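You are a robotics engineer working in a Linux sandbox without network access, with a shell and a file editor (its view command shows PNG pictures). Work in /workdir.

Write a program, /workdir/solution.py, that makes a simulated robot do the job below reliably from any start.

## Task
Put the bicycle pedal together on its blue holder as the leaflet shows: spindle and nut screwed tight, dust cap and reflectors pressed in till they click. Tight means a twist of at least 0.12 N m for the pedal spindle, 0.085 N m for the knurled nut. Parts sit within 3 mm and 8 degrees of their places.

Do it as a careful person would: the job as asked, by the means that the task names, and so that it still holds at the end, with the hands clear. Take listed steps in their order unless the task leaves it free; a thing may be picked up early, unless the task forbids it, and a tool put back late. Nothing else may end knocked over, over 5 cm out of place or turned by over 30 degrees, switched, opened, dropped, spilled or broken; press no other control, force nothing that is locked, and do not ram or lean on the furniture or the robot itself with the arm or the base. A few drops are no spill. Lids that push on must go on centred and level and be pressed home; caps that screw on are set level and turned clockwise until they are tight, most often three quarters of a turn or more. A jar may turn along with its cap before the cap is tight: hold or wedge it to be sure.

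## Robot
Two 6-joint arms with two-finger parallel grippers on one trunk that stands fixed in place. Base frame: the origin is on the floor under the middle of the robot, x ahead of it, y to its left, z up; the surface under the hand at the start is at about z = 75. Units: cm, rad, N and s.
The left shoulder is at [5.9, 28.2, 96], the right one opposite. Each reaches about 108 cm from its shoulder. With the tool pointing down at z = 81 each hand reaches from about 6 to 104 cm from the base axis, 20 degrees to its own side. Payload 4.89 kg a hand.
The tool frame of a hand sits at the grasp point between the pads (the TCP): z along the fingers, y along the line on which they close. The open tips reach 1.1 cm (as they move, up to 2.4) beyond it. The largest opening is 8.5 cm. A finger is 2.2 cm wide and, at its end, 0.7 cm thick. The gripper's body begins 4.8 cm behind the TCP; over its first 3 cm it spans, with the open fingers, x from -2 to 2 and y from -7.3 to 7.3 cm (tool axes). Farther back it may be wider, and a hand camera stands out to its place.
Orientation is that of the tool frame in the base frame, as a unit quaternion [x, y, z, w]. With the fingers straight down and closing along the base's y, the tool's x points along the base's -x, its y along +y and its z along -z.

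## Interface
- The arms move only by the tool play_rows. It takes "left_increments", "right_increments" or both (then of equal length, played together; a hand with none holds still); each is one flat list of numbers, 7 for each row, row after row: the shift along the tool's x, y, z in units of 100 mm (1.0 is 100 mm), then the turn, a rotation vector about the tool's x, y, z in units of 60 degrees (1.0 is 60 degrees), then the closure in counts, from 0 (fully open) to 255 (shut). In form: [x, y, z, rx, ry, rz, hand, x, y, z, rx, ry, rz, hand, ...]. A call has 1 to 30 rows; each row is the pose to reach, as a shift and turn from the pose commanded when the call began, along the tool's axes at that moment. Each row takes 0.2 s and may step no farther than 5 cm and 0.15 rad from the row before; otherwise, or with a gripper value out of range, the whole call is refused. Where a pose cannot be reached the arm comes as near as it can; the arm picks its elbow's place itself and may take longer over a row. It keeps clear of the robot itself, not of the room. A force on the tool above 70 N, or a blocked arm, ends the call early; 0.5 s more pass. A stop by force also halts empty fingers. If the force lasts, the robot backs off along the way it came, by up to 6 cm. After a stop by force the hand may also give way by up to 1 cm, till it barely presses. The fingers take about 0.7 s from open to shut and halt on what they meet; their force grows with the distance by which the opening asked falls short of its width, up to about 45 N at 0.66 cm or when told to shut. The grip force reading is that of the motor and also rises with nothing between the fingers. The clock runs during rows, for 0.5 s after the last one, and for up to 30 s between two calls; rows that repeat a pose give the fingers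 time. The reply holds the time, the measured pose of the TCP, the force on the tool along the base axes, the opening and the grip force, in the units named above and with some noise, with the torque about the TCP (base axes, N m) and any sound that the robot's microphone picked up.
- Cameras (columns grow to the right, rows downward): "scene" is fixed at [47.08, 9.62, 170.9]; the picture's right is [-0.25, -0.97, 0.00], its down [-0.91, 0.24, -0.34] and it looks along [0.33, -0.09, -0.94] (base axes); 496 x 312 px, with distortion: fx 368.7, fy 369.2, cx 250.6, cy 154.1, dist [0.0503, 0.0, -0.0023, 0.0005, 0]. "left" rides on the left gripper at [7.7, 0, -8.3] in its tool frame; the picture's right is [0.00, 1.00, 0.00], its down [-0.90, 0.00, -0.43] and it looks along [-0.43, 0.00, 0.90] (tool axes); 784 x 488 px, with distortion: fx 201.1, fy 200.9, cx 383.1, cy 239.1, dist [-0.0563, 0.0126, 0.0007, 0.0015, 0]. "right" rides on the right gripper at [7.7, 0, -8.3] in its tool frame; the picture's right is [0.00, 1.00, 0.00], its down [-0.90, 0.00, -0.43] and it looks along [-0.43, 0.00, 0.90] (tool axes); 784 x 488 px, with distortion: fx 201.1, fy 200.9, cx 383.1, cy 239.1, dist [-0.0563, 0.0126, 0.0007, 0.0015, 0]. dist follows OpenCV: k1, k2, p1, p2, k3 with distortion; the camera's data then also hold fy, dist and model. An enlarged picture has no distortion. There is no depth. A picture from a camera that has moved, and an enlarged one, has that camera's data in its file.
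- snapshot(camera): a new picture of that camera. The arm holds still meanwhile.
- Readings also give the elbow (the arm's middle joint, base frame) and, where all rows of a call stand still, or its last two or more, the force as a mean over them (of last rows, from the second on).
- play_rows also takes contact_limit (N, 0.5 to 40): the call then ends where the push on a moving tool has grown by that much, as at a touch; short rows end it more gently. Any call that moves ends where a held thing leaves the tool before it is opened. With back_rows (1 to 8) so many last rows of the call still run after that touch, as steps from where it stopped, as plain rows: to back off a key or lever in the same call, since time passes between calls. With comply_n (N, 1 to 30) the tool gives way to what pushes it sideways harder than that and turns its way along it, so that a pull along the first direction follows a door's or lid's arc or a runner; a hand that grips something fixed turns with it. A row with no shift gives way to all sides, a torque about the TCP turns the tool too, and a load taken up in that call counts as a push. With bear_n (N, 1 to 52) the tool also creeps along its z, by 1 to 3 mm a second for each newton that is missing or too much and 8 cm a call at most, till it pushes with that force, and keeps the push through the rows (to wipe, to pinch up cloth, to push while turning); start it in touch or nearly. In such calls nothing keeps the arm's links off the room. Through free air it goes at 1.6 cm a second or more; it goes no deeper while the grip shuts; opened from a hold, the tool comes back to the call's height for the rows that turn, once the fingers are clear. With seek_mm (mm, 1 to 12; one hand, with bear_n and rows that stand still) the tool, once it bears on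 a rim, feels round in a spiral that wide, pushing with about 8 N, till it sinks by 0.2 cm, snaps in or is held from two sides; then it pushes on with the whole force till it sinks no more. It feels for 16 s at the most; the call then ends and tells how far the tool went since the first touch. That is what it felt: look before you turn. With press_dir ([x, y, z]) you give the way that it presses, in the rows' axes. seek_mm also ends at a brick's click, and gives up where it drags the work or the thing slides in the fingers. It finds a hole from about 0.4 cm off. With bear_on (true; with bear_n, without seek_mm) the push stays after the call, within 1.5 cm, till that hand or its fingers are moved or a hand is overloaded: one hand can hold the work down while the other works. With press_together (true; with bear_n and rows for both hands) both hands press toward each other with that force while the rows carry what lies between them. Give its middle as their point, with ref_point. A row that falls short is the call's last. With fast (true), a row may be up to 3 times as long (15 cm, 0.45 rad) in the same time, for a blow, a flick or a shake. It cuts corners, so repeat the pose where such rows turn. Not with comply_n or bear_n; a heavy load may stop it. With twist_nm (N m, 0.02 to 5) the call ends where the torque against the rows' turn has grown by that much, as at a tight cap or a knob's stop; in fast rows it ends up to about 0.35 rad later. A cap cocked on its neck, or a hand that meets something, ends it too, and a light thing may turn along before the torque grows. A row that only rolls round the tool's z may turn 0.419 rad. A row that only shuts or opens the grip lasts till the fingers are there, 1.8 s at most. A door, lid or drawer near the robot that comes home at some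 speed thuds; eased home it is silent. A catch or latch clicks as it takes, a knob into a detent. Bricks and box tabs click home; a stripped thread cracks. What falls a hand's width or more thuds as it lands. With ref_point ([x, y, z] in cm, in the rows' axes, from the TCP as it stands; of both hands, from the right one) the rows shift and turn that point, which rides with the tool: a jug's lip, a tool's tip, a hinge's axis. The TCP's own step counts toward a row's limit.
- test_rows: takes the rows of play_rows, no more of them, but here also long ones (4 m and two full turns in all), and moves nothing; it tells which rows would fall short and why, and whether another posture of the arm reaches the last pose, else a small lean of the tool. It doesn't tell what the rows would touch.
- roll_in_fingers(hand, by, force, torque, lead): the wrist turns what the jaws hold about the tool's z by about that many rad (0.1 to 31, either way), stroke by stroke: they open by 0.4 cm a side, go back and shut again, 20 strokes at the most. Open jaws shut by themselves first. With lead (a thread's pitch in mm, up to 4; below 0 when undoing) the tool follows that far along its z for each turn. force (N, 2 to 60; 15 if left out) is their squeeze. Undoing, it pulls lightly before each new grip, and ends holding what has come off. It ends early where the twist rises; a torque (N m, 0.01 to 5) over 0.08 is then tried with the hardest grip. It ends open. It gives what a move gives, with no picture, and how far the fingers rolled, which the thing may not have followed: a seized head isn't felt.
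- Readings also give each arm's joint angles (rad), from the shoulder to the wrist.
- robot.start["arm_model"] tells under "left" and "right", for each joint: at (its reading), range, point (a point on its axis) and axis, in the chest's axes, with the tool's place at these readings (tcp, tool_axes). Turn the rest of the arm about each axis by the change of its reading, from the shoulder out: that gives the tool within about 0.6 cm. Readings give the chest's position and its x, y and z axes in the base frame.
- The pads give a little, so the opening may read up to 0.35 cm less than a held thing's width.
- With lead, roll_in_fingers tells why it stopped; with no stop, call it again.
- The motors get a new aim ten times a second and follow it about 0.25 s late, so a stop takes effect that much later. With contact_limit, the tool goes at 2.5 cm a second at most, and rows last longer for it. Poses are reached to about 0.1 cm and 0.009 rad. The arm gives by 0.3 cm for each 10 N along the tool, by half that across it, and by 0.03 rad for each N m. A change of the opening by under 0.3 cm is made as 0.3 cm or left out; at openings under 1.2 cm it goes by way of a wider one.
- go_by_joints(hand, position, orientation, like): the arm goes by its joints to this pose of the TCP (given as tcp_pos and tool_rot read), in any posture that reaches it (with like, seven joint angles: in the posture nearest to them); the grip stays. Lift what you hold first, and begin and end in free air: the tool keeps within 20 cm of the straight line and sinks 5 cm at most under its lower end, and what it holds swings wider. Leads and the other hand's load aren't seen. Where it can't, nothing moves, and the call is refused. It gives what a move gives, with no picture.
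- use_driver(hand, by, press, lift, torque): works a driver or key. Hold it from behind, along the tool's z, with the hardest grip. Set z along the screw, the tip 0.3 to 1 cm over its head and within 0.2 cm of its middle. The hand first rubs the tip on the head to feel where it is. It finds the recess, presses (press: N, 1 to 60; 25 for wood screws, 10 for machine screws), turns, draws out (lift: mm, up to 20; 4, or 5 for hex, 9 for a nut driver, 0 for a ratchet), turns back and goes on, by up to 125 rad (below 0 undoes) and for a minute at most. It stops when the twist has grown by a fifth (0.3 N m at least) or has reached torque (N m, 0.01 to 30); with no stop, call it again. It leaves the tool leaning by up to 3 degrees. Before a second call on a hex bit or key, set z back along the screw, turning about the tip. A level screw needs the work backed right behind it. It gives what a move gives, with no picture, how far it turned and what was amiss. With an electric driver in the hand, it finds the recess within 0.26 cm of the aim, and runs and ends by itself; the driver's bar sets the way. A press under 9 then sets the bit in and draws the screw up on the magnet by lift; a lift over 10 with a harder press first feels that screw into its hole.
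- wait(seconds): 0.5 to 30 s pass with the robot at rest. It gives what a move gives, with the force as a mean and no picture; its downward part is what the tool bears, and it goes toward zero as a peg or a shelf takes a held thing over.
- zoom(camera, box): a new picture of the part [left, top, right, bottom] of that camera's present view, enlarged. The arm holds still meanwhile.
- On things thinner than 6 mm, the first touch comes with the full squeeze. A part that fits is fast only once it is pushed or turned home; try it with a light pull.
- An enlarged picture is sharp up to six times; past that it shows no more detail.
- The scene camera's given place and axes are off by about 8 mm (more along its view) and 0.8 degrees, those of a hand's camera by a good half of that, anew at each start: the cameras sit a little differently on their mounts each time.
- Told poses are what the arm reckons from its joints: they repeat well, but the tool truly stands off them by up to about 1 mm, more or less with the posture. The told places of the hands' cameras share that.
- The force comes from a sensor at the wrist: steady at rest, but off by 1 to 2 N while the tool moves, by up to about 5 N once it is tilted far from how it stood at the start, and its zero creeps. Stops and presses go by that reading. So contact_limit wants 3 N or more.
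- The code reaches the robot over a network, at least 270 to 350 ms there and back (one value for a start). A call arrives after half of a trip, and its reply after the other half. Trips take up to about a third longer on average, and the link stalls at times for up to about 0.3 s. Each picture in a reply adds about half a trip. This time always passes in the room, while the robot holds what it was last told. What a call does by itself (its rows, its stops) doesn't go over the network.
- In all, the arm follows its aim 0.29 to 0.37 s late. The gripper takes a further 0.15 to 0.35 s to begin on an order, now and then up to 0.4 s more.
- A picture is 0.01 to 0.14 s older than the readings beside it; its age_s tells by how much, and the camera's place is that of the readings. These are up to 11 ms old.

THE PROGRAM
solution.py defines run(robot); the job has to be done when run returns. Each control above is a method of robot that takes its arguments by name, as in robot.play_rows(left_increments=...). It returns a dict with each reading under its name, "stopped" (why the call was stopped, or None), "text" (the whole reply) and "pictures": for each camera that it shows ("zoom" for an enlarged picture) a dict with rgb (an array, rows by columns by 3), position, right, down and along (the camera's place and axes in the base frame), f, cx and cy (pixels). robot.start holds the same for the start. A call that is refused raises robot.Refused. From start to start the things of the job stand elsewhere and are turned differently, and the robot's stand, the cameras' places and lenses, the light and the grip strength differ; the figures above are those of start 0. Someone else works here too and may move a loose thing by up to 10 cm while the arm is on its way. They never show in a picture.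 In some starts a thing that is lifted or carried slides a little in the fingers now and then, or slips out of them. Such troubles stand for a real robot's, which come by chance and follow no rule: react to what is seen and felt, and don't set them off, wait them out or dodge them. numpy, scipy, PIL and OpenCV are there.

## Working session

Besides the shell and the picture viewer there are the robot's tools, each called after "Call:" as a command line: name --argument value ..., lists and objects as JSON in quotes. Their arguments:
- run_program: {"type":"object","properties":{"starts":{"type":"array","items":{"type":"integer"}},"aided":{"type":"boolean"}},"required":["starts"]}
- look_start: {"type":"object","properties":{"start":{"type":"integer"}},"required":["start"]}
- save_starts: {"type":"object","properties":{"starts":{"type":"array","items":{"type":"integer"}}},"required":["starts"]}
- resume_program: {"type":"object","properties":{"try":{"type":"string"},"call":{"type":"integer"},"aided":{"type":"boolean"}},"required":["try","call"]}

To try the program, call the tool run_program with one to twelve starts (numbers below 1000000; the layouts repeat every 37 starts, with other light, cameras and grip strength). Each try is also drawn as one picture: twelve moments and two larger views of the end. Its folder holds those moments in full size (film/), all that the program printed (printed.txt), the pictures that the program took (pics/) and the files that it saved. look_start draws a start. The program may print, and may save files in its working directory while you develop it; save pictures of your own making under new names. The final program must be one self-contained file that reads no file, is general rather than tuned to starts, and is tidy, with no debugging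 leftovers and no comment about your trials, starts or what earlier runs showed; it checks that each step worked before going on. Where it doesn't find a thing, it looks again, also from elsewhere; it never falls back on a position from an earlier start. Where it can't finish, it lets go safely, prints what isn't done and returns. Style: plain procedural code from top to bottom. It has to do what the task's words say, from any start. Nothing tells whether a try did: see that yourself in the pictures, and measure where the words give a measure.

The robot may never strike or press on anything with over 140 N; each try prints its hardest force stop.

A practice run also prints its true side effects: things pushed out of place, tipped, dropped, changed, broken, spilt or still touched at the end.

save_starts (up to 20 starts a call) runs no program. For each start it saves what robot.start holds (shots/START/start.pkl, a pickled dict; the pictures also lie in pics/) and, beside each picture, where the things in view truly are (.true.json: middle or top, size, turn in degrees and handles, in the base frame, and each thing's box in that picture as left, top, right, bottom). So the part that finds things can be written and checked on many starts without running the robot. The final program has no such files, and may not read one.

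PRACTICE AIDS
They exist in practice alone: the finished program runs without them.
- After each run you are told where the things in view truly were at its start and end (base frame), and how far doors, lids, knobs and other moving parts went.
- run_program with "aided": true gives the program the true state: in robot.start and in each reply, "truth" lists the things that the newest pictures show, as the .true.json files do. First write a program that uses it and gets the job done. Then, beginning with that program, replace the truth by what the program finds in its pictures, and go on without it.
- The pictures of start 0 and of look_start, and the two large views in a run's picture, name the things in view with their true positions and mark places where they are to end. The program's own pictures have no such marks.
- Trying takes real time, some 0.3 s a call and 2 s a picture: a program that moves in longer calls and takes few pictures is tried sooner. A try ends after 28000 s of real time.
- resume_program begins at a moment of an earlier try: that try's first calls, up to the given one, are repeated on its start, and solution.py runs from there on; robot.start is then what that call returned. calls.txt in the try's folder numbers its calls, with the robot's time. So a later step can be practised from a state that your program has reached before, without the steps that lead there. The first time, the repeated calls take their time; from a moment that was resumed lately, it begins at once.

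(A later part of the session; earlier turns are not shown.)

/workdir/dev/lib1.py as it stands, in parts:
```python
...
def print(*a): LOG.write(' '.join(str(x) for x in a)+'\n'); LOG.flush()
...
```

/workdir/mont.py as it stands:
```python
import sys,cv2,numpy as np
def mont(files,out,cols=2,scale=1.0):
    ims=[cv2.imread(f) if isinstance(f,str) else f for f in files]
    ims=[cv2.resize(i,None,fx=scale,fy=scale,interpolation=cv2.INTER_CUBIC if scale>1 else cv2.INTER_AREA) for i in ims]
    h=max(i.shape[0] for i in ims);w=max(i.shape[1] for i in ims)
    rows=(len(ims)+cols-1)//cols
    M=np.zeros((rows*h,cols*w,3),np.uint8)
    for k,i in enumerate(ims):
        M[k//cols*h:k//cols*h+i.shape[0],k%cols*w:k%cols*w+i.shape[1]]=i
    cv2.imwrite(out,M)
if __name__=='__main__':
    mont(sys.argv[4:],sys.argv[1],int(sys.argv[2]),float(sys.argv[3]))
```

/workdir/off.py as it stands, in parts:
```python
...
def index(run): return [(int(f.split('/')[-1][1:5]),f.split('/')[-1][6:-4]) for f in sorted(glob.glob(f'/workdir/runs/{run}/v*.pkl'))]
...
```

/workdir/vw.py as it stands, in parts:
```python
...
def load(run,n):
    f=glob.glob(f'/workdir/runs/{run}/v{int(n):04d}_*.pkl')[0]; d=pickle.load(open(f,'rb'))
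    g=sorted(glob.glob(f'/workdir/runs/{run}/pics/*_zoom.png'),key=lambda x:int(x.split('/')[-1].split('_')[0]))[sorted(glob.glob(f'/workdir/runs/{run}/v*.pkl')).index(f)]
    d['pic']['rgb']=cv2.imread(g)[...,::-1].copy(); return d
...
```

```bash
cd /workdir; cat src/d_steps.py
```

```text
# ---------------------------------------------------------------- getting about

def in_reach(hand, stops):
    """Whether the arm can follow straight lines through these (TCP, az, tilt)."""
    for (p0, az0, tilt0), (p1, az1, tilt1) in zip(stops, stops[1:]):
        for share in np.linspace(0.1, 0.9, 9):
            R = tool_axes(az0 + share * (az1 - az0), tilt0 + share * (tilt1 - tilt0))
            if slack(hand, p0 + share * (p1 - p0), R) < -0.3:
                return False
    return True


def travel(hand, tcp, az, tilt, hanging=0.0, without=()):
    """Goes up, across over everything and stays above tcp; True if it got there."""
    z_start = travel_height(pose(hand)[1], hanging, without)
    z_end = max(tcp[2], travel_height(tool_axes(az, tilt), hanging, without))
    rise(hand, z_start)
    start, end = (pose(hand)[0], *angles(hand)), (np.r_[tcp[:2], z_end], az, tilt)
    stops = [start, end]
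    for inward in range(4, 30, 4):
        if in_reach(hand, stops):
            break
        stops = [start]
        for p, a, t in (start, end):
            out = (p - [6, 42 * SIDE[hand], 0]) * [1, 1, 0]
            stops.append((p - inward * out / np.linalg.norm(out), a, t))
        stops.append(end)
    return all(go(hand, *stop) for stop in stops[1:])


def park(hand):
    if np.linalg.norm(pose(hand)[0][:2] - [45, 48 * SIDE[hand]]) > 3:
        travel(hand, np.array([45, 48 * SIDE[hand], 100]), 0, 10)


def take_over(hand):
    """Only one hand at a time works over the board."""
    park('left' if hand == 'right' else 'right')
    S['busy'] = hand


def stand_over(hand, point, az, tilt, spot, gap, above):
    """Brings a spot of the empty tool to a little above a point."""
    take_over(hand)
    rise(hand, travel_height(pose(hand)[1]))
    S['gap'][hand] = gap
    point = point + UP * above
    return (travel(hand, point - tool_axes(az, tilt) @ spot, az, tilt)
            and go(hand, point, az, tilt, spot, step=2.5))


# ---------------------------------------------------------------- fetching

def holds(hand, name):
    return -0.4 < opening(hand) - WIDTH[kind(name)] < 0.25


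def moved(name, before, after):
    turned = abs(wrap(heading(after[1][:, 0]) - heading(before[1][:, 0]), 180))
    return np.linalg.norm(after[0] - before[0]) > 1.0 or (kind(name) in ('body', 'reflector') and turned > 8)


def still_there(hand, name):
    """Looks at a loose part again and keeps what was seen; False if it is gone or stands elsewhere."""
    before = S['loose'].pop(name)
    seen = sight(hand, name, before)
    if seen is not None:
        S['loose'][name] = seen
    return seen is not None and not moved(name, before, seen)


def pick_up(name):
    """Takes a part into a hand and returns that hand, or None if this try failed."""
    if name not in S['loose']:
        search(name)
    plan = plan_carry(name)
    note('plan', name, plan, S['loose'][name][0])  #DEV
    if plan is None:
        raise Trouble(f'no hand can bring the {name} from where it is to its place')
    hand, az, tilt, grip, spot, gap = plan

    def point():
        p, Q = S['loose'][name]
        return p + Q @ grip

    yaw = heading(S['loose'][name][1][:, 0])
    above = height(name) - grip[2] + 2.5
    if not (stand_over(hand, point(), az, tilt, spot, gap, above) and still_there(hand, name)):
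        return None
    if kind(name) in ('body', 'reflector'):
        az += wrap(heading(S['loose'][name][1][:, 0]) - yaw, 180)
    go(hand, point() + UP * (above - 1.0), az, tilt, spot)
    if not go(hand, point(), az, tilt, spot, step=0.5, contact_limit=6):
        still_there(hand, name)
        return None
    if not still_there(hand, name):
        return None
    tcp, R = pose(hand)
    if np.linalg.norm(point() - tcp - R @ spot) > 0.15:
        go(hand, point(), az, tilt, spot, step=0.5, contact_limit=6)
    jaws(hand, 0)
    p, Q = S['loose'].pop(name)
    if not holds(hand, name):
        jaws(hand, gap)
        return None
    tcp, R = pose(hand)
    foot = R.T @ (p - tcp)
    S['held'] = hand, name, foot * [1, 0, 1], R.T @ Q
    S['origin'] = p, Q
    return hand


def lost(hand, name):
    """True if the part has slipped out of the hand."""
    if holds(hand, name):
        return False
    jaws(hand, 0)
    if holds(hand, name):
        return False
    note('LOST', name)  #DEV
    S['held'] = None
    return True


def line_up(hand, name, entry):
    """Holds the part upright just above the height where it meets the tower; gives (az, tilt) or None."""
    gap = WIDTH[kind(name)] + 0.6
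    for again in (False, True, True):
        foot, axes = S['held'][2:]
        cost, az, tilt = arrival(hand, name, foot, axes, gap, tower_relief(name))
        if not np.isfinite(cost):
            return None
        R = tool_axes(az, tilt)
        point = np.r_[goal_of(name)[0][:2], S['holder'][0][2] + entry + 1.0]
        arrived = travel(hand, point - R @ foot, az, tilt, -(R @ foot)[2])
        if lost(hand, name):
            return None
        if arrived:
            sight_held()
            sight_tower(hand)
            now = S['held'][3]
            if abs(np.degrees(np.arctan2(-now[0, 2], -now[2, 2])) - tilt) < 4:
                break
    else:
        return None
    foot, axes = S['held'][2:]
    tilt = np.degrees(np.arctan2(-axes[0, 2], -axes[2, 2]))
    p, Q = goal_of(name)
    if kind(name) in ('body', 'reflector'):
        az += wrap(heading(Q[:, 0]) - heading(tool_axes(az, tilt) @ axes[:, 0]), 180)
    go(hand, np.r_[p[:2], S['holder'][0][2] + entry + 0.4], az, tilt, foot, step=1.0)
    return None if lost(hand, name) else (az, tilt)


def foot_height():
    """Height of the held part's foot above the holder's foot."""
    hand, _, foot, _ = S['held']
    tcp, R = pose(hand)
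    return (tcp + R @ foot)[2] - S['holder'][0][2]


def set_on(name, entry, enough, force):
    """Fetches a part and lowers it onto the tower till its foot is below the height that is enough."""
    for _ in range(10):
        if S['held'] is None and pick_up(name) is None:
            continue
        hand = S['held'][0]
        stance = line_up(hand, name, entry)
        if stance is None:
            if S['held'] is not None:
                put_down()
            continue
        low = LET_GO.get(kind(name), SEAT[kind(name)]) - 0.3
        point = np.r_[goal_of(name)[0][:2], S['holder'][0][2] + low]
        go(hand, point, *stance, S['held'][2], step=0.4, contact_limit=force)
        if lost(hand, name):
            continue
        note('set', name, 'foot', round(foot_height(), 2), 'enough', enough)  #DEV
        if foot_height() < enough:
            return hand
    raise Trouble(f'the {name} would not go onto its place')


def let_go():
    """Leaves the held part on the tower."""
    hand, name, foot, axes = S['held']
    tcp, R = pose(hand)
    p, Q = S['holder']
    goal, goal_axes = goal_of(name)
    S['fitted'][name] = Q.T @ (np.r_[goal[:2], max(goal[2], (tcp + R @ foot)[2])] - p), Q.T @ goal_axes
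    S['held'] = None
    jaws(hand, WIDTH[kind(name)] + 0.8)


def put_down():
    """Stands the held part on the board again."""
    hand, name, foot, axes = S['held']
    note('PUT DOWN', name)  #DEV
    raise Trouble(f'the {name} sits badly in the hand')


def mark_home(name):
    offset, axes = S['fitted'][name]
    S['fitted'][name] = np.r_[offset[:2], SEAT[kind(name)]], axes


# ---------------------------------------------------------------- pressing and screwing

def press(name, forces, gap=0.0, tilts=TILTS, azimuths=AZIMUTHS, aside=0.0, clicks=False):
    """Presses on a fitted part with the fingertips; True once it is home."""
    def spot(tilt):
        return np.array([1.0 * (tilt > 0), 0, tip_reach(gap)])

    def top():
        p, Q = placed(name)
        return p + UP * height(name) + aside * Q[:, 0]

    home = S['holder'][0][2] + SEAT[kind(name)] + height(name)
    beside = [n for n in S['fitted'] if n != 'cap' or name == 'cap']
    stance = best_stance(np.r_[top()[:2], home], spot, gap, tilts, azimuths, beside)
    if stance is None:
        raise Trouble(f'no hand can press on the {name}')
    hand, az, tilt = stance
    other = hand != S['busy']
    stand_over(hand, top(), az, tilt, spot(tilt), gap, 3.0 if gap == 0 else SPINDLE_TOP - SEAT[name] + 1.0)
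    if other:
        sight_tower(hand)
    go(hand, top() + UP * 0.8, az, tilt, spot(tilt), step=0.5, contact_limit=8)
    go(hand, np.r_[top()[:2], home - 0.5], az, tilt, spot(tilt), step=0.4, contact_limit=5)
    clicked = 'heard' in S['reply']['text']
    for force in forces:
        if not (clicked and clicks):
            clicked = 'heard' in bear(hand, force)['text']
            note('press', name, force, round((pose(hand)[0] + pose(hand)[1] @ spot(tilt))[2] - home, 2), clicked)  #DEV
    tcp, R = pose(hand)
    proud = (tcp + R @ spot(tilt))[2] - home
    note('pressed', name, stance, round(proud, 2), clicked)  #DEV
    rise(hand, tcp[2] + 1.5)
    if abs(proud) < 0.25:
        mark_home(name)
    return abs(proud) < 0.25 and (clicked or not clicks or forces[-1] >= 50)


def screw_down(name, grip, spot, gap):
    """Turns a part clockwise, stroke by stroke, till it resists; gives the hand and its sweep."""
    def point():
        return placed(name)[0] + UP * grip

    plan = plan_strokes(point(), spot, gap, TILTS[:8], list(S['fitted']))
    note('strokes', name, plan)  #DEV
    if plan is None:
        raise Trouble(f'no hand can turn the {name}')
    hand, tilt, first, last = plan
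    tcp, R = pose(hand)
    if np.linalg.norm(tcp + R @ spot(tilt) - point()) < 1.5 and first >= angles(hand)[0] >= last:
        go(hand, point(), angles(hand)[0], tilt, spot(tilt))
    else:
        stand_over(hand, point(), first, tilt, spot(tilt), gap, 4.5)
        sight_tower(hand)
    balks = 0
    while balks < 3:
        swing_back(hand, point(), first, tilt, spot(tilt))
        jaws(hand, 0)
        if not holds(hand, name):
            jaws(hand, gap)
            raise Trouble(f'the {name} is not where it was set')
        stopped = turn(hand, point(), last - first, PITCH, twist_nm=0.08)['stopped']
        made = wrap(first - angles(hand)[0] - 120) + 120
        S['turns'] += made / 360
        offset, axes = S['fitted'][name]
        S['fitted'][name] = np.r_[offset[:2], max(SEAT[name], offset[2] - PITCH * made / 360)], axes
        note('stroke', name, round(S['turns'], 2), stopped and stopped[:60])  #DEV
        jaws(hand, gap)
        balks = balks + 1 if made < 30 else 0
        if S['turns'] > 7 or (stopped and S['turns'] > 5):
            break
    return plan


def swing_back(hand, point, az, tilt, spot):
    """Turns the open jaws back around what stands between them."""
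    if az - angles(hand)[0] > 10:
        turn(hand, point, az - angles(hand)[0])
    go(hand, point, az, tilt, spot, step=1.0)


def steady_twist(hand, centre):
    readings = []
    for _ in range(4):
        play(hand, [(np.zeros(3), np.zeros(3))] * 2)
        readings.append(twist_on(hand, centre))
    return np.mean(readings)


def tighten(hand, centre, last, aim):
    """Shuts the jaws and turns clockwise in small steps, at most to the heading last; gives the twist reached."""
    gap = S['gap'][hand]
    zero = steady_twist(hand, centre)
    jaws(hand, 0)
    twist = 0.0
    while twist < aim and angles(hand)[0] - 5 > last:
        turn(hand, centre, -4 if twist > 0.05 else -8, rest=3)
        twist = twist_on(hand, centre) - zero
        if twist > aim - 0.03:
            twist = steady_twist(hand, centre) - zero
        note('twist', round(angles(hand)[0]), round(twist, 3), opening(hand))  #DEV
    loaded = steady_twist(hand, centre)
    jaws(hand, gap)
    twist = loaded - steady_twist(hand, centre)
    note('tightened', round(twist, 3))  #DEV
    return twist


def twist_in(hand, name, force):
    """Gives the held part a sixth of a turn clockwise under a push, and lets go."""
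    bear(hand, force, rows=4)
    turn(hand, goal_of(name)[0], -55, step=4, bear_n=force)
    note('twisted in', name, round(foot_height(), 2))  #DEV
    S['turns'] = 55 / 360
    let_go()


def fit_spindle():
    def shaft_spot(tilt):
        return np.array([0, 0, 1.2])

    def hex_spot(tilt):
        return np.array([0.7, 0, tip_reach(2.0) - 0.35])

    twist_in(set_on('spindle', BOSS_TOP, BOSS_TOP - 0.15, 5), 'spindle', 4)
    screw_down('spindle', 9.0, shaft_spot, 2.0)
    for _ in range(6):
        centre = S['holder'][0] + UP * (BOSS_TOP + 0.7)
        plan = plan_strokes(centre, hex_spot, 3.2, (30, 35), ['spindle'])
        note('hex', plan)  #DEV
        if plan is None:
            break
        hand, tilt, first, last = plan
        stand_over(hand, centre, first - 30, tilt, hex_spot(tilt), 3.2, 3.0)
        sight_tower(hand)
        sight_fitted(hand, 'spindle')
        p, Q = placed('spindle')
        if p[2] - S['holder'][0][2] > SEAT['spindle'] + 0.2:
            screw_down('spindle', 9.0, shaft_spot, 2.0)
            continue
        centre = np.r_[p[:2], centre[2]]
        az = first - (first - heading(Q[:, 0])) % 60
        go(hand, centre + UP * 1.5, az, tilt, hex_spot(tilt))
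        go(hand, centre, az, tilt, hex_spot(tilt), step=0.4, contact_limit=8)
        if tighten(hand, centre, last, 0.2) > 0.165:
            return mark_home('spindle')
    raise Trouble('the spindle is not tight')


def fit_seal():
    set_on('seal', SPINDLE_TOP, SEAT['seal'] + 0.3, 8)
    let_go()
    mark_home('seal')


def fit_bearing(name, rest, least_tilt):
    hand = set_on(name, SPINDLE_TOP, rest, 8)
    twist_in(hand, name, 0.45 * S['reply'][hand + '_grasp_force'])
    for _ in range(3):
        if press(name, (22, 29, 36, 43, 50), 1.05, [t for t in TILTS if t >= least_tilt]):
            return
    raise Trouble(f'the {name} does not go home')


def fit_loosely(name):
    set_on(name, SPINDLE_TOP, SEAT[name] + 0.25, 8)
    let_go()
    mark_home(name)


def fit_nut():
    def spot(tilt):
        return np.array([0.6 * (tilt > 6), 0, 2.0])

    twist_in(set_on('nut', SPINDLE_TOP, SPINDLE_TOP - 0.1, 5), 'nut', 4)
    for again in range(5):
        hand, tilt, first, last = screw_down('nut', 0.5, spot, 2.6)
        centre = placed('nut')[0] + UP * 0.5
        swing_back(hand, centre, first, tilt, spot(tilt))
        if tighten(hand, centre, max(last, first - 70), 0.15) > (0.115 if again else 0.13):
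            if press('nut', ()):
                return
    raise Trouble('the nut is not tight')


def square_body():
    """The body spins freely on its bearings: turns it to lie along the holder."""
    for _ in range(3):
        hand = S['busy']
        view_tower(hand)
        sight_fitted(hand, 'body')
        p, Q = placed('body')
        error = wrap(heading(goal_of('body')[1][:, 0]) - heading(Q[:, 0]), 180)
        note('body yaw error', round(error, 1))  #DEV
        if abs(error) < 3:
            return
        turn_body(p + UP * 4.9, heading(Q[:, 0]), error)
    raise Trouble('the body does not lie along the holder')


def turn_body(hub, yaw, error):
    spot = np.array([0, 0, 1.8])
    for share in (1.0, 0.5, 0.25):
        best = None
        for tilt in TILTS:
            for az in wrap(yaw + np.array([0, 180, 15, -15, 165, 195, 30, -30, 150, 210])):
                for hand in SIDE:
                    ends = [(a, tool_axes(a, tilt)) for a in (az, az + share * error)]
                    if best is None and all(abs(a) < 150 and slack(hand, hub - R @ spot + UP * 5, R) > 0.3 for a, R in ends):
                        best = hand, az, tilt
        if best is not None:
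            hand, az, tilt = best
            stand_over(hand, hub, az, tilt, spot, 4.0, 4.5)
            if go(hand, hub, az, tilt, spot, step=0.5, contact_limit=6):
                jaws(hand, 0)
                turn(hand, hub, share * error)
                jaws(hand, 4.0)
            return


def fit_cap():
    set_on('cap', SPINDLE_TOP, SEAT['cap'] + 0.5, 8)
    let_go()
    if not any(press('cap', (20, 30, 40, 50), clicks=True) for _ in range(2)):
        raise Trouble('the dust cap does not click in')


def fit_reflector(name):
    set_on(name, 11.1, 9.0, 5)
    let_go()
    p, Q = placed(name)
    azimuths = wrap(heading(Q[:, 1]) + np.array([0, 180]))
    if not any(press(name, (15, 25, 35, 50), azimuths=azimuths[np.abs(azimuths) < 150], aside=0.4 * S['slots'][0],
                     clicks=True) for _ in range(2)):
        raise Trouble('a reflector does not click in')
    S['slots'].pop(0)


# ---------------------------------------------------------------- the job

def run(robot):
    S.update(robot=robot, reply=robot.start, gap={'left': 8.5, 'right': 8.5}, fixtures=[], loose={}, fitted={},
             hulls={}, busy='left', held=None, slots=[-1, 1], mount={}, bias={})
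    begin_log()  #DEV
    steps = [('finding the parts', survey),
             ('spindle', fit_spindle),
             ('seal ring', fit_seal),
             ('large bearing', lambda: fit_bearing('large bearing', 6.3, 25)),
             ('sleeve', lambda: fit_loosely('sleeve')),
             ('body', lambda: fit_loosely('body')),
             ('small bearing', lambda: fit_bearing('small bearing', SPINDLE_TOP - 0.1, 0)),
             ('nut', fit_nut),
             ('dust cap', fit_cap),
             ('body in line', square_body),
             ('first reflector', lambda: fit_reflector('reflector 1')),
             ('second reflector', lambda: fit_reflector('reflector 2')),
             ('last check of the body', square_body)]
    try:
        while steps:
            note('=====', steps[0][0])  #DEV
            steps[0][1]()
            steps.pop(0)
            note_truth()  #DEV
        print('The pedal is assembled.')
    except (Trouble, robot.Refused) as reason:
        print(f'Stopped: {reason}. Not done: {", ".join(name for name, _ in steps)}.')
        note('STOPPED', reason)  #DEV
        note_truth()  #DEV
    for hand in SIDE:
        park(hand)
```

```bash
cd /workdir; cat src/y_fake.py src/x_truth.py off.py vw.py t3.py; nproc; free -g
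```

```text
# ---- truth-backed sight, taking the pictures that the real one will take
LENS = np.array([7.69, 0, -8.365])
LENS_AXES = np.array([[0, 1, 0], [-0.9026, 0, -0.4305], [-0.4305, 0, 0.9026]]).T
def look(hand, point, radius, tag):
    p, R = pose(hand)
    q = (point - p - R @ LENS) @ R @ LENS_AXES
    x, y = q[:2] / q[2]
    r2 = min(x * x + y * y, 4.0)
    k = 201 * (1 - 0.0563 * r2 + 0.0126 * r2 * r2)
    half = np.array([392, 244]) / np.clip(244 / (201 * radius / q[2] * np.sqrt(1 + y * y)), 1, 6)
    middle = np.clip([383 + k * x, 239 + k * y], half, [784, 488] - half)
    pic = call('zoom', camera=hand, box=[int(round(v)) for v in (*(middle - half), *(middle + half))])['pictures']['zoom']
    keep(tag, hand, pic)
    return pic
def survey():
    H = true_pose(D['T']['holder'])[0] if 'holder' in D['T'] else np.array([85, 3, 76.2])
    S['holder'] = np.r_[H[:2], 76.2], np.eye(3)
    S['fixtures'] = [([block(-1, 1, -1, 1, 0, 11.5, 'steel')], S['holder'][0], np.eye(3))]
    for hand in ('right', 'left'):
        take_over(hand)
        overview(hand)
        s = SIDE[hand]
        for az, tilt, far in ((0, 20, 6), (-50, 30, 4), (-110, 20, 6), (-60, 10, 12), (40, 35, 5), (-20, 40, 3)):
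            R = tool_axes(az * s, tilt)
            tcp = S['holder'][0] + UP * 3.6 - R @ [4, 0, 8 + far]
            tcp[2] = max(tcp[2], travel_height(R))
            if slack(hand, tcp, R) > 0.5 and travel(hand, tcp, az * s, tilt):
                look(hand, S['holder'][0] + UP * 2, 7, 'cal')
                look(hand, S['holder'][0] + UP * 3, 2, 'calz')
    S['fixtures'] = []
def overview(hand):
    H = S['holder'][0]
    for y in (28, 8):
        R = tool_axes(0, 20)
        eye = H + [-17, y * SIDE[hand], 29]
        S['gap'][hand] = 0
        travel(hand, eye - R @ LENS, 0, 20)
        look(hand, H + [-3, y * SIDE[hand], 0], 13, 'over')
        for t in D['truth']:
            n = NAMES.get(t['name'], t['name'])
            if n == 'holder': S['holder'] = true_pose(t)[0], np.eye(3)
            if n == 'reflector':
                if np.linalg.norm(np.array(t['centre'][:2]) - H[:2]) < 6 and t['centre'][2] > 83: continue
                if any(kind(m) == n and np.linalg.norm(w[0][:2] - t['centre'][:2]) < 1 for m, w in S['loose'].items()): continue
                n = next((m for m in ('reflector 1', 'reflector 2') if m not in S['loose'] and m not in S['fitted']), None)
            if n and kind(n) in WIDTH and n not in S['fitted']:
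                S['loose'][n] = true_pose(t); D.setdefault('tilt', {})[n] = t['tilt']; D.setdefault('seen', {})[n] = t
def search(name):
    for hand in (S['busy'], 'left' if S['busy'] == 'right' else 'right'):
        take_over(hand); overview(hand)
        if name in S['loose']:
            note('FOUND', brief(D['seen'][name]), D['seen'][name]['size'])
            if 12 < D['tilt'][name] < (168 if kind(name) not in ('body', 'cap', 'spindle') else 200): raise Trouble(f'{name} is not upright')
            return
    raise Trouble(f'the {name} cannot be found')
def sight(hand, name, where):
    look(hand, where[0] + UP * height(name) * 0.6, max(2.5, height(name) * 0.7), 'see ' + kind(name))
    t = true_of(name, where[0])
    if t is None or np.linalg.norm(true_pose(t)[0] - where[0]) > 2.5 or 12 < t['tilt'] < 168:
        note('GONE', name, t and brief(t)); return None
    if np.linalg.norm(true_pose(t)[0] - where[0]) > 0.2: note('MOVED', name, brief(t), where[0])
    return true_pose(t)
def sight_held():
    hand, name, foot, axes = S['held']
    tcp, R = pose(hand)
    look(hand, tcp + R @ (foot + axes[:, 2] * height(name) * 0.5), max(2.0, height(name) * 0.6), 'held ' + kind(name))
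    t = true_of(name, tcp)
    if t is None: return note('held not in truth')
    centre = R.T @ (np.array(t['centre']) - tcp)
    slide = centre - foot - axes[:, 2] * height(name) / 2
    note('held', name, 'slide', slide, 'tilt', t['tilt'], 'yaw', t['yaw'], 'SLID' if np.linalg.norm(slide) > 0.25 or 1.5 < t['tilt'] < 178 else '')
    if np.linalg.norm(slide) > 0.2 and t['tilt'] < 3:
        S['held'] = hand, name, foot + slide * [1, 0, 1], axes
def sight_tower(hand):
    H = S['holder'][0]
    look(hand, H + UP * (7 if S['fitted'] else 3), 6.5, 'tower')
    t = true_of('holder')
    if t is not None:
        S['holder'] = true_pose(t)[0], np.eye(3)
    if 'body' in S['fitted'] and true_of('body'):
        S['fitted']['body'] = S['fitted']['body'][0], spin(wrap(true_of('body')['yaw'] - 90, 180) + 90)
def view_tower(hand):
    stance = best_stance(S['holder'][0] + UP * 17, lambda t: np.array([0, 0, 4.0]), 3.0, (15, 20, 25, 30), hands=[hand])
    stand_over(hand, S['holder'][0] + UP * 17, stance[1], stance[2], np.array([0, 0, 4.0]), 6.0, 0)
def sight_fitted(hand, name):
    p, Q = placed(name)
    look(hand, p + UP * (1.8 if name == 'spindle' else 3), 2.5 if name == 'spindle' else 6, 'fitted ' + kind(name))
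    t = true_of(name, p)
    note('fitted', brief(t))
    yaw = t['yaw'] if name != 'body' else wrap(t['yaw'] - 90, 180) + 90
    S['fitted'][name] = np.r_[S['fitted'][name][0][:2], t['foot_top_z'][0] - 76.2], spin(yaw)


# ---- dev shim
import pickle, traceback
np.set_printoptions(precision=2, suppress=True, linewidth=220)
NAMES={'seal ring':'seal','spacer sleeve':'sleeve','pedal body':'body','pedal spindle':'spindle','knurled nut':'nut','dust cap':'cap','pedal reflector':'reflector','pedal holder':'holder'}
D={'n':0,'T':{}}
def begin_log():
    D['log']=open('log.txt','w'); D['calls']=open('moves.txt','w')
    take_truth(S['robot'].start)
def note(*a):
    t=f"#{D['n']} t={S['reply'].get('time_s',0):.0f} "+' '.join(str(x) for x in a).replace('np.float64','').replace('array','')
    D['log'].write(t+'\n'); D['log'].flush(); D['calls'].write(t+'\n')
def take_truth(reply):
    D['truth']=reply.get('truth') or []
    for t in D['truth']:
        n=NAMES.get(t['name'],t['name'])
        if n in WIDTH and n!='reflector' or n=='holder': D['T'][n]=t
def log_call(control,arguments,reply):
    D['n']+=1
    if reply.get('pictures'): take_truth(reply)
    if 'left_tcp_pos' in reply:
        h=next((x for x in SIDE if x+'_increments' in arguments),S['busy'])
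        notes=[l[:150] for l in reply['text'].split('\n') if not l.startswith(('left_','right_','chest','time_s','left joints','right joints','stops so far')) and l.strip()]
        opts={k:v for k,v in arguments.items() if k in('contact_limit','bear_n','twist_nm')}
        az,tilt=angles(h)
        D['calls'].write(f"#{D['n']} t={reply['time_s']:.1f} {h[0]} n={len(arguments.get(h+'_increments',[]))//7} {opts or ''} p={pose(h)[0]} az={az:.1f} tilt={tilt:.1f} F={reply[h+'_force']} M={reply[h+'_moment']} w={opening(h)} g={reply[h+'_grasp_force']} {notes or ''}\n"); D['calls'].flush()
        odd=[l for l in notes if not any(k in l for k in('torque grew','changed by as much'))]
        if odd: note('   text',odd)
def true_pose(t):
    n=NAMES.get(t['name'],t['name'])
    return np.r_[t['centre'][:2],t['foot_top_z'][0]],spin(t['yaw'])
def true_of(name,near=None):
    c=[t for t in D['truth'] if NAMES.get(t['name'],t['name'])==kind(name)]
    if near is not None: c.sort(key=lambda t:np.linalg.norm(np.array(t['centre'][:2])-near[:2]))
    return c[0] if c else None
def brief(t): return f"{NAMES.get(t['name'],t['name'])}:{t['centre']} z{t['foot_top_z'][0]} y{t['yaw']:.0f} t{t['tilt']}"
def note_truth():
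    if 'truth' not in S['robot'].start: return
    call('snapshot',camera=S['busy'])
    note('   truth',' | '.join(brief(t) for t in D['truth'] if NAMES.get(t['name'],t['name']) in [kind(n) for n in S['fitted']][-2:]+['holder']))
def keep(tag,hand,pic,**more):
    state={k:S.get(k) for k in('holder','loose','fitted','held','slots','gap','mount','bias')}
    pic={k:v for k,v in pic.items() if k!='rgb'}
    pickle.dump(dict(n=D['n'],tag=tag,hand=hand,pic=pic,pose=pose(hand),width=opening(hand),truth=D['truth'],state=state,**more),open(f"v{D['n']:04d}_{tag.replace(' ','_')}.pkl",'wb'))
# offline harness
import sys,glob,time,pickle
sys.path.insert(0,'/workdir')
from vw import load
from mont import mont
exec(''.join(open('/workdir/src/'+f).read() for f in ('a_base.py','b_plan.py','c_vision.py','d_steps.py')))
np.set_printoptions(precision=2, suppress=True, linewidth=220)
NAMES={'seal ring':'seal','spacer sleeve':'sleeve','pedal body':'body','pedal spindle':'spindle','knurled nut':'nut','dust cap':'cap','pedal reflector':'reflector','pedal holder':'holder'}
def note(*a): print(*a)
def index(run): return [(int(f.split('/')[-1][1:5]),f.split('/')[-1][6:-4]) for f in sorted(glob.glob(f'/workdir/runs/{run}/v*.pkl'))]
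def enter(run,n,mount=None):
    d=load(run,n); S.update(d['state']); S.update(hulls={},fixtures=[])
    h=d['hand']; S['reply']={h+'_tcp_pos':d['pose'][0],h+'_tool_rot':Rotation.from_matrix(d['pose'][1]).as_quat(),h+'_grip_width':d['width']}
    if mount is not None: S['mount']=mount
    elif not S['mount']: S['mount']={'left':np.zeros(6),'right':np.zeros(6)}
    d['view']=view_of(h,d['pic']); return d
def truths(d,name): return [t for t in d['truth'] if NAMES.get(t['name'],t['name'])==kind(name)]
def overlay(view,things,others=(),sc=1,label='',sp=None):
    im=cv2.resize((255*(view['rgb'][...,::-1]/255.)**0.8).astype(np.uint8),None,fx=sc,fy=sc,interpolation=cv2.INTER_CUBIC)
    if things:
        e=outline(view,things,list(others),sp or 6*pixel_size(view,things[0][1]))
        for (u,v),s in zip(project(view,e['points']),e['sign']): cv2.circle(im,(int(round((u+.5)*sc-.5)),int(round((v+.5)*sc-.5))),1,(255,0,255) if s else (0,255,0),-1)
    im=im[::-1,::-1].copy(); cv2.putText(im,label,(5,22),0,0.7,(255,255,0),2); return im
def cal(run,tag='cal'):
    out={}; M={'left':np.zeros(6),'right':np.zeros(6)}
    for h in SIDE:
        ds=[d for d in (enter(run,n,M) for n,t in index(run) if t in tag.split(',')) if d['hand']==h]
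        S['holder']=ds[0]['state']['holder']; t0=time.time()
        ok=calibrate(h,[d['view'] for d in ds]); out[h]=(S['holder'],ds)
    return M,out
import sys,glob,cv2,pickle,numpy as np
from mont import mont
def load(run,n):
    f=glob.glob(f'/workdir/runs/{run}/v{int(n):04d}_*.pkl')[0]; d=pickle.load(open(f,'rb'))
    g=sorted(glob.glob(f'/workdir/runs/{run}/pics/*_zoom.png'),key=lambda x:int(x.split('/')[-1].split('_')[0]))[sorted(glob.glob(f'/workdir/runs/{run}/v*.pkl')).index(f)]
    d['pic']['rgb']=cv2.imread(g)[...,::-1].copy(); return d
if __name__=='__main__':
    cols,sc=int(sys.argv[1]),float(sys.argv[2]); ims=[]
    for a in sys.argv[3:]:
        if '_' in a: run=a; continue
        d=load(run,a); im=d['pic']['rgb'][::-1,::-1,::-1].copy(); cv2.putText(im,f"{run[4:]} {a} {d['tag']}",(5,24),0,0.8,(255,0,255),2); ims.append(im)
    mont(ims,'/workdir/pics/m.png',cols,sc)
from off import *
rng=np.random.default_rng(0)
def poses(hand,H,L):
    out=[]
    for az,tilt,x,z in L:
        R=tool_axes(az*SIDE[hand],tilt); T=H+UP*3; tcp=T-R@[x,0,z]; tcp[2]=max(tcp[2],H[2]+14.5)
        inward=(np.r_[6,42*SIDE[hand]]-H[:2]); inward=np.r_[inward/np.linalg.norm(inward),0]
        for k in range(30):
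            if slack(hand,tcp,R)>0.5: break
            tcp=tcp+inward
        else: continue
        q=(T-tcp-R@LENS)@R@LENS_AXES
        u,v=q[:2]/q[2]
        if q[2]>5 and abs(u)<1.1 and -0.85<v<(0.08 if abs(u)<0.6 else 0.4): out.append((tcp,R))
    return out
def cov(hand,H,L):
    P=poses(hand,H,L); J=[]
    for tcp,R in P:
        C=R@LENS_AXES; q=(H+UP*3-tcp-R@LENS)@C; d=q/np.linalg.norm(q)
        W=(np.eye(3)-np.outer(d,d))/0.02+np.outer(d,d)/(0.003*np.linalg.norm(q))
        K=np.array([[0,-q[2],q[1]],[q[2],0,-q[0]],[-q[1],q[0],0]])
        J.append(W@np.c_[-np.eye(3),K,C.T,np.zeros(3)])
        J.append(np.r_[0,0,0,-(C.T@UP),0,0,0,1][None]/0.003)
    J.append(np.diag([1,1,1,60,60,60,.1,.1,.1,1])); J=np.vstack(J); V=np.linalg.inv(J.T@J)
    q=(np.array([0,0,2])-LENS)@LENS_AXES; K=np.array([[0,-q[2],q[1]],[q[2],0,-q[0]],[-q[1],q[0],0]]); A=np.c_[-np.eye(3),K,np.zeros((3,4))]
    return len(P),np.sqrt(V[8,8]),np.sqrt(np.trace(A@V@A.T))
cases=[('right',(89,9)),('right',(84,4)),('left',(84,-6)),('left',(89,-1)),('left',(84,9)),('right',(89,-6))]
def score(L): return np.mean([cov(h,np.r_[H,76.2],L)[2]**2 for h,H in cases])**.5
L0=[(0,20,4,14),(-50,30,4,12),(-110,20,4,14),(-60,10,4,20),(40,35,4,13),(-20,40,4,11)]
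print([np.round(cov(h,np.r_[H,76.2],L0),3) for h,H in cases])
pool=[(az,t,x,z) for az in range(-140,101,20) for t in (0,20,40,50) for x in (4,10,18) for z in (4,10,20)]
L=[]
for k in range(8):
    L.append(min(pool,key=lambda c:score(L+[c]) + (9 if c in L else 0)))
print(L,[np.round(cov(h,np.r_[H,76.2],L),3) for h,H in cases])
2
               total        used        free      shared  buff/cache   available
Mem:               3           0           3           0           0           3
Swap:              0           0           0
```

```bash
cd /workdir; ls shots | head -50; ls shots/0 shots/0/pics; python3 -c "
from off import *
for r in ('021_start0','021_start6'): print(r,index(r))
"; cat mont.py
```

```text
0
1
10
11
12
13
14
15
16
17
18
19
2
3
4
5
6
7
8
9
shots/0:
pics
start.pkl

shots/0/pics:
000_left.json
000_left.png
000_left.true.json
000_right.json
000_right.png
000_right.true.json
000_scene.json
000_scene.png
000_scene.true.json
021_start0 [(3, 'over'), (5, 'over'), (7, 'cal'), (8, 'calz'), (10, 'cal'), (11, 'calz'), (13, 'cal'), (14, 'calz'), (16, 'cal'), (17, 'calz'), (20, 'over'), (22, 'over'), (24, 'cal'), (25, 'calz'), (27, 'cal'), (28, 'calz'), (30, 'cal'), (31, 'calz'), (33, 'cal'), (34, 'calz'), (36, 'cal'), (37, 'calz'), (39, 'cal'), (40, 'calz'), (44, 'see_spindle'), (47, 'see_spindle'), (51, 'held_spindle'), (52, 'tower'), (107, 'tower'), (108, 'fitted_spindle'), (138, 'tower'), (139, 'fitted_spindle'), (165, 'see_seal'), (168, 'see_seal'), (172, 'held_seal'), (173, 'tower'), (178, 'held_seal'), (179, 'tower'), (184, 'held_seal'), (185, 'tower'), (193, 'see_large_bearing'), (196, 'see_large_bearing'), (200, 'held_large_bearing'), (201, 'tower'), (225, 'see_sleeve'), (228, 'see_sleeve'), (232, 'held_sleeve'), (233, 'tower'), (242, 'see_body'), (245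, 'see_body'), (249, 'held_body'), (250, 'tower'), (260, 'see_small_bearing'), (263, 'see_small_bearing'), (267, 'held_small_bearing'), (268, 'tower'), (293, 'see_nut'), (296, 'see_nut'), (300, 'held_nut'), (301, 'tower'), (311, 'tower'), (443, 'see_cap'), (446, 'over'), (448, 'over'), (451, 'see_cap'), (454, 'see_cap'), (458, 'held_cap'), (459, 'tower'), (468, 'tower'), (478, 'fitted_body'), (483, 'see_reflector'), (486, 'see_reflector'), (490, 'held_reflector'), (491, 'tower'), (507, 'see_reflector'), (510, 'see_reflector'), (514, 'held_reflector'), (515, 'tower'), (523, 'tower'), (533, 'fitted_body')]
021_start6 [(3, 'over'), (5, 'over'), (7, 'cal'), (8, 'calz'), (10, 'cal'), (11, 'calz'), (13, 'cal'), (14, 'calz'), (16, 'cal'), (17, 'calz'), (19, 'cal'), (20, 'calz'), (22, 'cal'), (23, 'calz'), (26, 'over'), (28, 'over'), (30, 'cal'), (31, 'calz'), (33, 'cal'), (34, 'calz'), (36, 'cal'), (37, 'calz'), (39, 'cal'), (40, 'calz'), (44, 'see_spindle'), (47, 'see_spindle'), (51, 'held_spindle'), (52, 'tower'), (62, 'tower'), (111, 'tower'), (112, 'fitted_spindle'), (142, 'tower'), (143, 'fitted_spindle'), (168, 'tower'), (169, 'fitted_spindle'), (195, 'see_seal'), (198, 'see_seal'), (202, 'held_seal'), (203, 'tower'), (208, 'held_seal'), (209, 'tower'), (214, 'held_seal'), (215, 'tower'), (224, 'see_large_bearing'), (227, 'see_large_bearing'), (231, 'held_large_bearing'), (232, 'tower'), (257, 'see_sleeve'), (260, 'see_sleeve'), (264, 'held_sleeve'), (265, 'tower'), (274, 'see_body'), (277, 'see_body'), (281, 'held_body'), (282, 'tower'), (292, 'see_small_bearing'), (295, 'see_small_bearing'), (299, 'held_small_bearing'), (300, 'tower'), (324, 'see_nut'), (327, 'see_nut'), (331, 'held_nut'), (332, 'tower'), (443, 'tower'), (488, 'tower'), (541, 'tower'), (590, 'tower')]
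import sys,cv2,numpy as np
def mont(files,out,cols=2,scale=1.0):
    ims=[cv2.imread(f) if isinstance(f,str) else f for f in files]
    ims=[cv2.resize(i,None,fx=scale,fy=scale,interpolation=cv2.INTER_CUBIC if scale>1 else cv2.INTER_AREA) for i in ims]
    h=max(i.shape[0] for i in ims);w=max(i.shape[1] for i in ims)
    rows=(len(ims)+cols-1)//cols
    M=np.zeros((rows*h,cols*w,3),np.uint8)
    for k,i in enumerate(ims):
        M[k//cols*h:k//cols*h+i.shape[0],k%cols*w:k%cols*w+i.shape[1]]=i
    cv2.imwrite(out,M)
if __name__=='__main__':
    mont(sys.argv[4:],sys.argv[1],int(sys.argv[2]),float(sys.argv[3]))
```

View /workdir/start0/pics/000_scene.png

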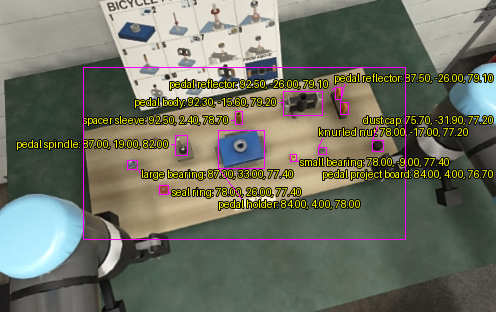

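```bash
cd /workdir; python3 vw.py 2 1 021_start0 3 5 20 22; cp pics/m.png pics/m1.png; python3 vw.py 2 1 021_start19 3 5 021_start1 3 5; cp pics/m.png pics/m2.png; python3 - <<'E'
import json
for s in range(20):
    T=json.load(open(f'/workdir/shots/{s}/pics/000_scene.true.json'))
    T=T if isinstance(T,list) else T.get('things',T)
    H=[t for t in T if t['name']=='pedal holder']
    h=H[0]['centre'] if H else None
    print(s,h,' '.join(f"{t['name'].split()[0][:2]+t['name'].split()[-1][:4]}:({t['centre'][0]-h[0]:.1f},{t['centre'][1]-h[1]:.1f},{t['yaw']:.0f})" for t in sorted(T,key=lambda t:t['name']) if t['name'] not in('pedal holder','pedal project board')) if h else [t['name'] for t in T])
E
```

```text
0 [84.0, 4.0, 78.0] ducap:(-8.3,-35.9,-161) knnut:(-6.0,-21.0,-90) labear:(3.0,29.0,-90) pebody:(8.3,-19.6,86) perefl:(3.5,-30.0,-90) perefl:(8.5,-30.0,-90) pespin:(3.0,15.0,-90) sering:(-6.0,22.0,-90) smbear:(-6.0,-13.0,-90) spslee:(8.5,-1.6,-162)
1 None ['seal ring', 'large bearing', 'spacer sleeve', 'pedal body', 'small bearing', 'pedal spindle', 'knurled nut', 'dust cap', 'pedal reflector', 'pedal reflector']
2 [84.0, 4.0, 78.0] ducap:(-11.9,0.4,-85) knnut:(-6.0,-21.0,-90) labear:(3.0,29.0,-90) pebody:(15.9,-16.2,108) perefl:(3.5,-30.0,-90) perefl:(8.5,-30.0,-90) pespin:(3.0,15.0,-90) sering:(-6.0,22.0,-90) smbear:(-6.0,-13.0,-90) spslee:(12.1,-3.4,126)
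3 [84.0, 4.0, 78.0] ducap:(-10.5,-33.4,-33) knnut:(-6.0,-21.0,-90) labear:(3.0,29.0,-90) pebody:(15.2,4.5,67) perefl:(3.5,-30.0,-90) perefl:(8.5,-30.0,-90) pespin:(3.0,15.0,-90) sering:(-6.0,22.0,-90) smbear:(-6.0,-13.0,-90) spslee:(10.1,-2.8,174)
4 [84.0, 4.0, 78.0] ducap:(-10.5,-3.0,-106) knnut:(-6.0,-21.0,-90) labear:(3.0,29.0,-90) pebody:(12.1,-4.7,-30) perefl:(3.5,-30.0,-90) perefl:(8.5,-30.0,-90) pespin:(3.0,15.0,-90) sering:(-6.0,22.0,-90) smbear:(-6.0,-13.0,-90) spslee:(8.8,14.9,153)
5 [84.0, 9.0, 78.0] ducap:(-14.8,-25.7,97) knnut:(-6.0,-21.0,-90) labear:(3.0,29.0,-90) pebody:(8.9,-12.0,-20) perefl:(3.5,-30.0,-90) perefl:(8.5,-30.0,-90) pespin:(3.0,15.0,-90) sering:(-6.0,22.0,-90) smbear:(-6.0,-13.0,-90) spslee:(10.5,-0.4,35)
6 [84.0, -6.0, 78.0] ducap:(-14.8,-14.9,14) knnut:(-6.0,-21.0,-90) labear:(3.0,29.0,-90) pebody:(10.4,12.5,10) perefl:(3.5,-30.0,-90) perefl:(8.5,-30.0,-90) pespin:(3.0,15.0,-90) sering:(-6.0,22.0,-90) smbear:(-6.0,-13.0,-90) spslee:(3.9,-9.7,-30)
7 [84.0, 9.0, 78.0] ducap:(-11.2,-22.4,50) knnut:(-6.0,-21.0,-90) labear:(3.0,29.0,-90) pebody:(12.1,-19.9,46) perefl:(3.5,-30.0,-90) perefl:(8.5,-30.0,-90) pespin:(3.0,15.0,-90) sering:(-6.0,22.0,-90) smbear:(-6.0,-13.0,-90) spslee:(8.2,3.4,166)
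8 None ['seal ring', 'large bearing', 'spacer sleeve', 'pedal body', 'small bearing', 'pedal spindle', 'knurled nut', 'dust cap', 'pedal reflector', 'pedal reflector']
9 None ['seal ring', 'large bearing', 'spacer sleeve', 'pedal body', 'small bearing', 'pedal spindle', 'knurled nut', 'dust cap', 'pedal reflector', 'pedal reflector']
10 [84.0, 4.0, 78.0] ducap:(-15.7,-0.2,-88) knnut:(-6.0,-21.0,-90) labear:(3.0,29.0,-90) pebody:(11.1,7.2,-151) perefl:(3.5,-30.0,-90) perefl:(8.5,-30.0,-90) pespin:(3.0,15.0,-90) sering:(-6.0,22.0,-90) smbear:(-6.0,-13.0,-90) spslee:(15.3,17.0,-180)
11 [84.0, -1.0, 78.0] ducap:(-7.3,-36.7,-129) knnut:(-6.0,-21.0,-90) labear:(3.0,29.0,-90) pebody:(5.5,-21.8,31) perefl:(3.5,-30.0,-90) perefl:(8.5,-30.0,-90) pespin:(3.0,15.0,-90) sering:(-6.0,22.0,-90) smbear:(-6.0,-13.0,-90) spslee:(13.7,-9.2,-68)
12 [84.0, 4.0, 78.0] ducap:(-7.5,-34.2,175) knnut:(-6.0,-21.0,-90) labear:(3.0,29.0,-90) pebody:(0.8,-8.8,180) perefl:(3.5,-30.0,-90) perefl:(8.5,-30.0,-90) pespin:(3.0,15.0,-90) sering:(-6.0,22.0,-90) smbear:(-6.0,-13.0,-90) spslee:(15.1,1.2,-53)
13 None ['seal ring', 'large bearing', 'spacer sleeve', 'pedal body', 'small bearing', 'pedal spindle', 'knurled nut', 'dust cap', 'pedal reflector', 'pedal reflector']
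14 None ['seal ring', 'large bearing', 'spacer sleeve', 'pedal body', 'small bearing', 'pedal spindle', 'knurled nut', 'dust cap', 'pedal reflector', 'pedal reflector']
15 [84.0, 9.0, 78.0] ducap:(-9.9,-11.9,-14) knnut:(-6.0,-21.0,-90) labear:(3.0,29.0,-90) pebody:(1.3,-12.7,-83) perefl:(3.5,-30.0,-90) perefl:(8.5,-30.0,-90) pespin:(3.0,15.0,-90) sering:(-6.0,22.0,-90) smbear:(-6.0,-13.0,-90) spslee:(4.8,21.8,160)
16 None ['seal ring', 'large bearing', 'spacer sleeve', 'pedal body', 'small bearing', 'pedal spindle', 'knurled nut', 'dust cap', 'pedal reflector', 'pedal reflector']
17 None ['seal ring', 'large bearing', 'spacer sleeve', 'pedal body', 'small bearing', 'pedal spindle', 'knurled nut', 'dust cap', 'pedal reflector', 'pedal reflector']
18 None ['seal ring', 'large bearing', 'spacer sleeve', 'pedal body', 'small bearing', 'pedal spindle', 'knurled nut', 'dust cap', 'pedal reflector', 'pedal reflector']
19 [89.0, 4.0, 78.0] ducap:(-13.4,-35.4,84) knnut:(-6.0,-21.0,-90) labear:(3.0,29.0,-90) pebody:(7.1,-12.9,-5) perefl:(3.5,-30.0,-90) perefl:(8.5,-30.0,-90) pespin:(3.0,15.0,-90) sering:(-6.0,22.0,-90) smbear:(-6.0,-13.0,-90) spslee:(-0.2,19.5,-33)
```

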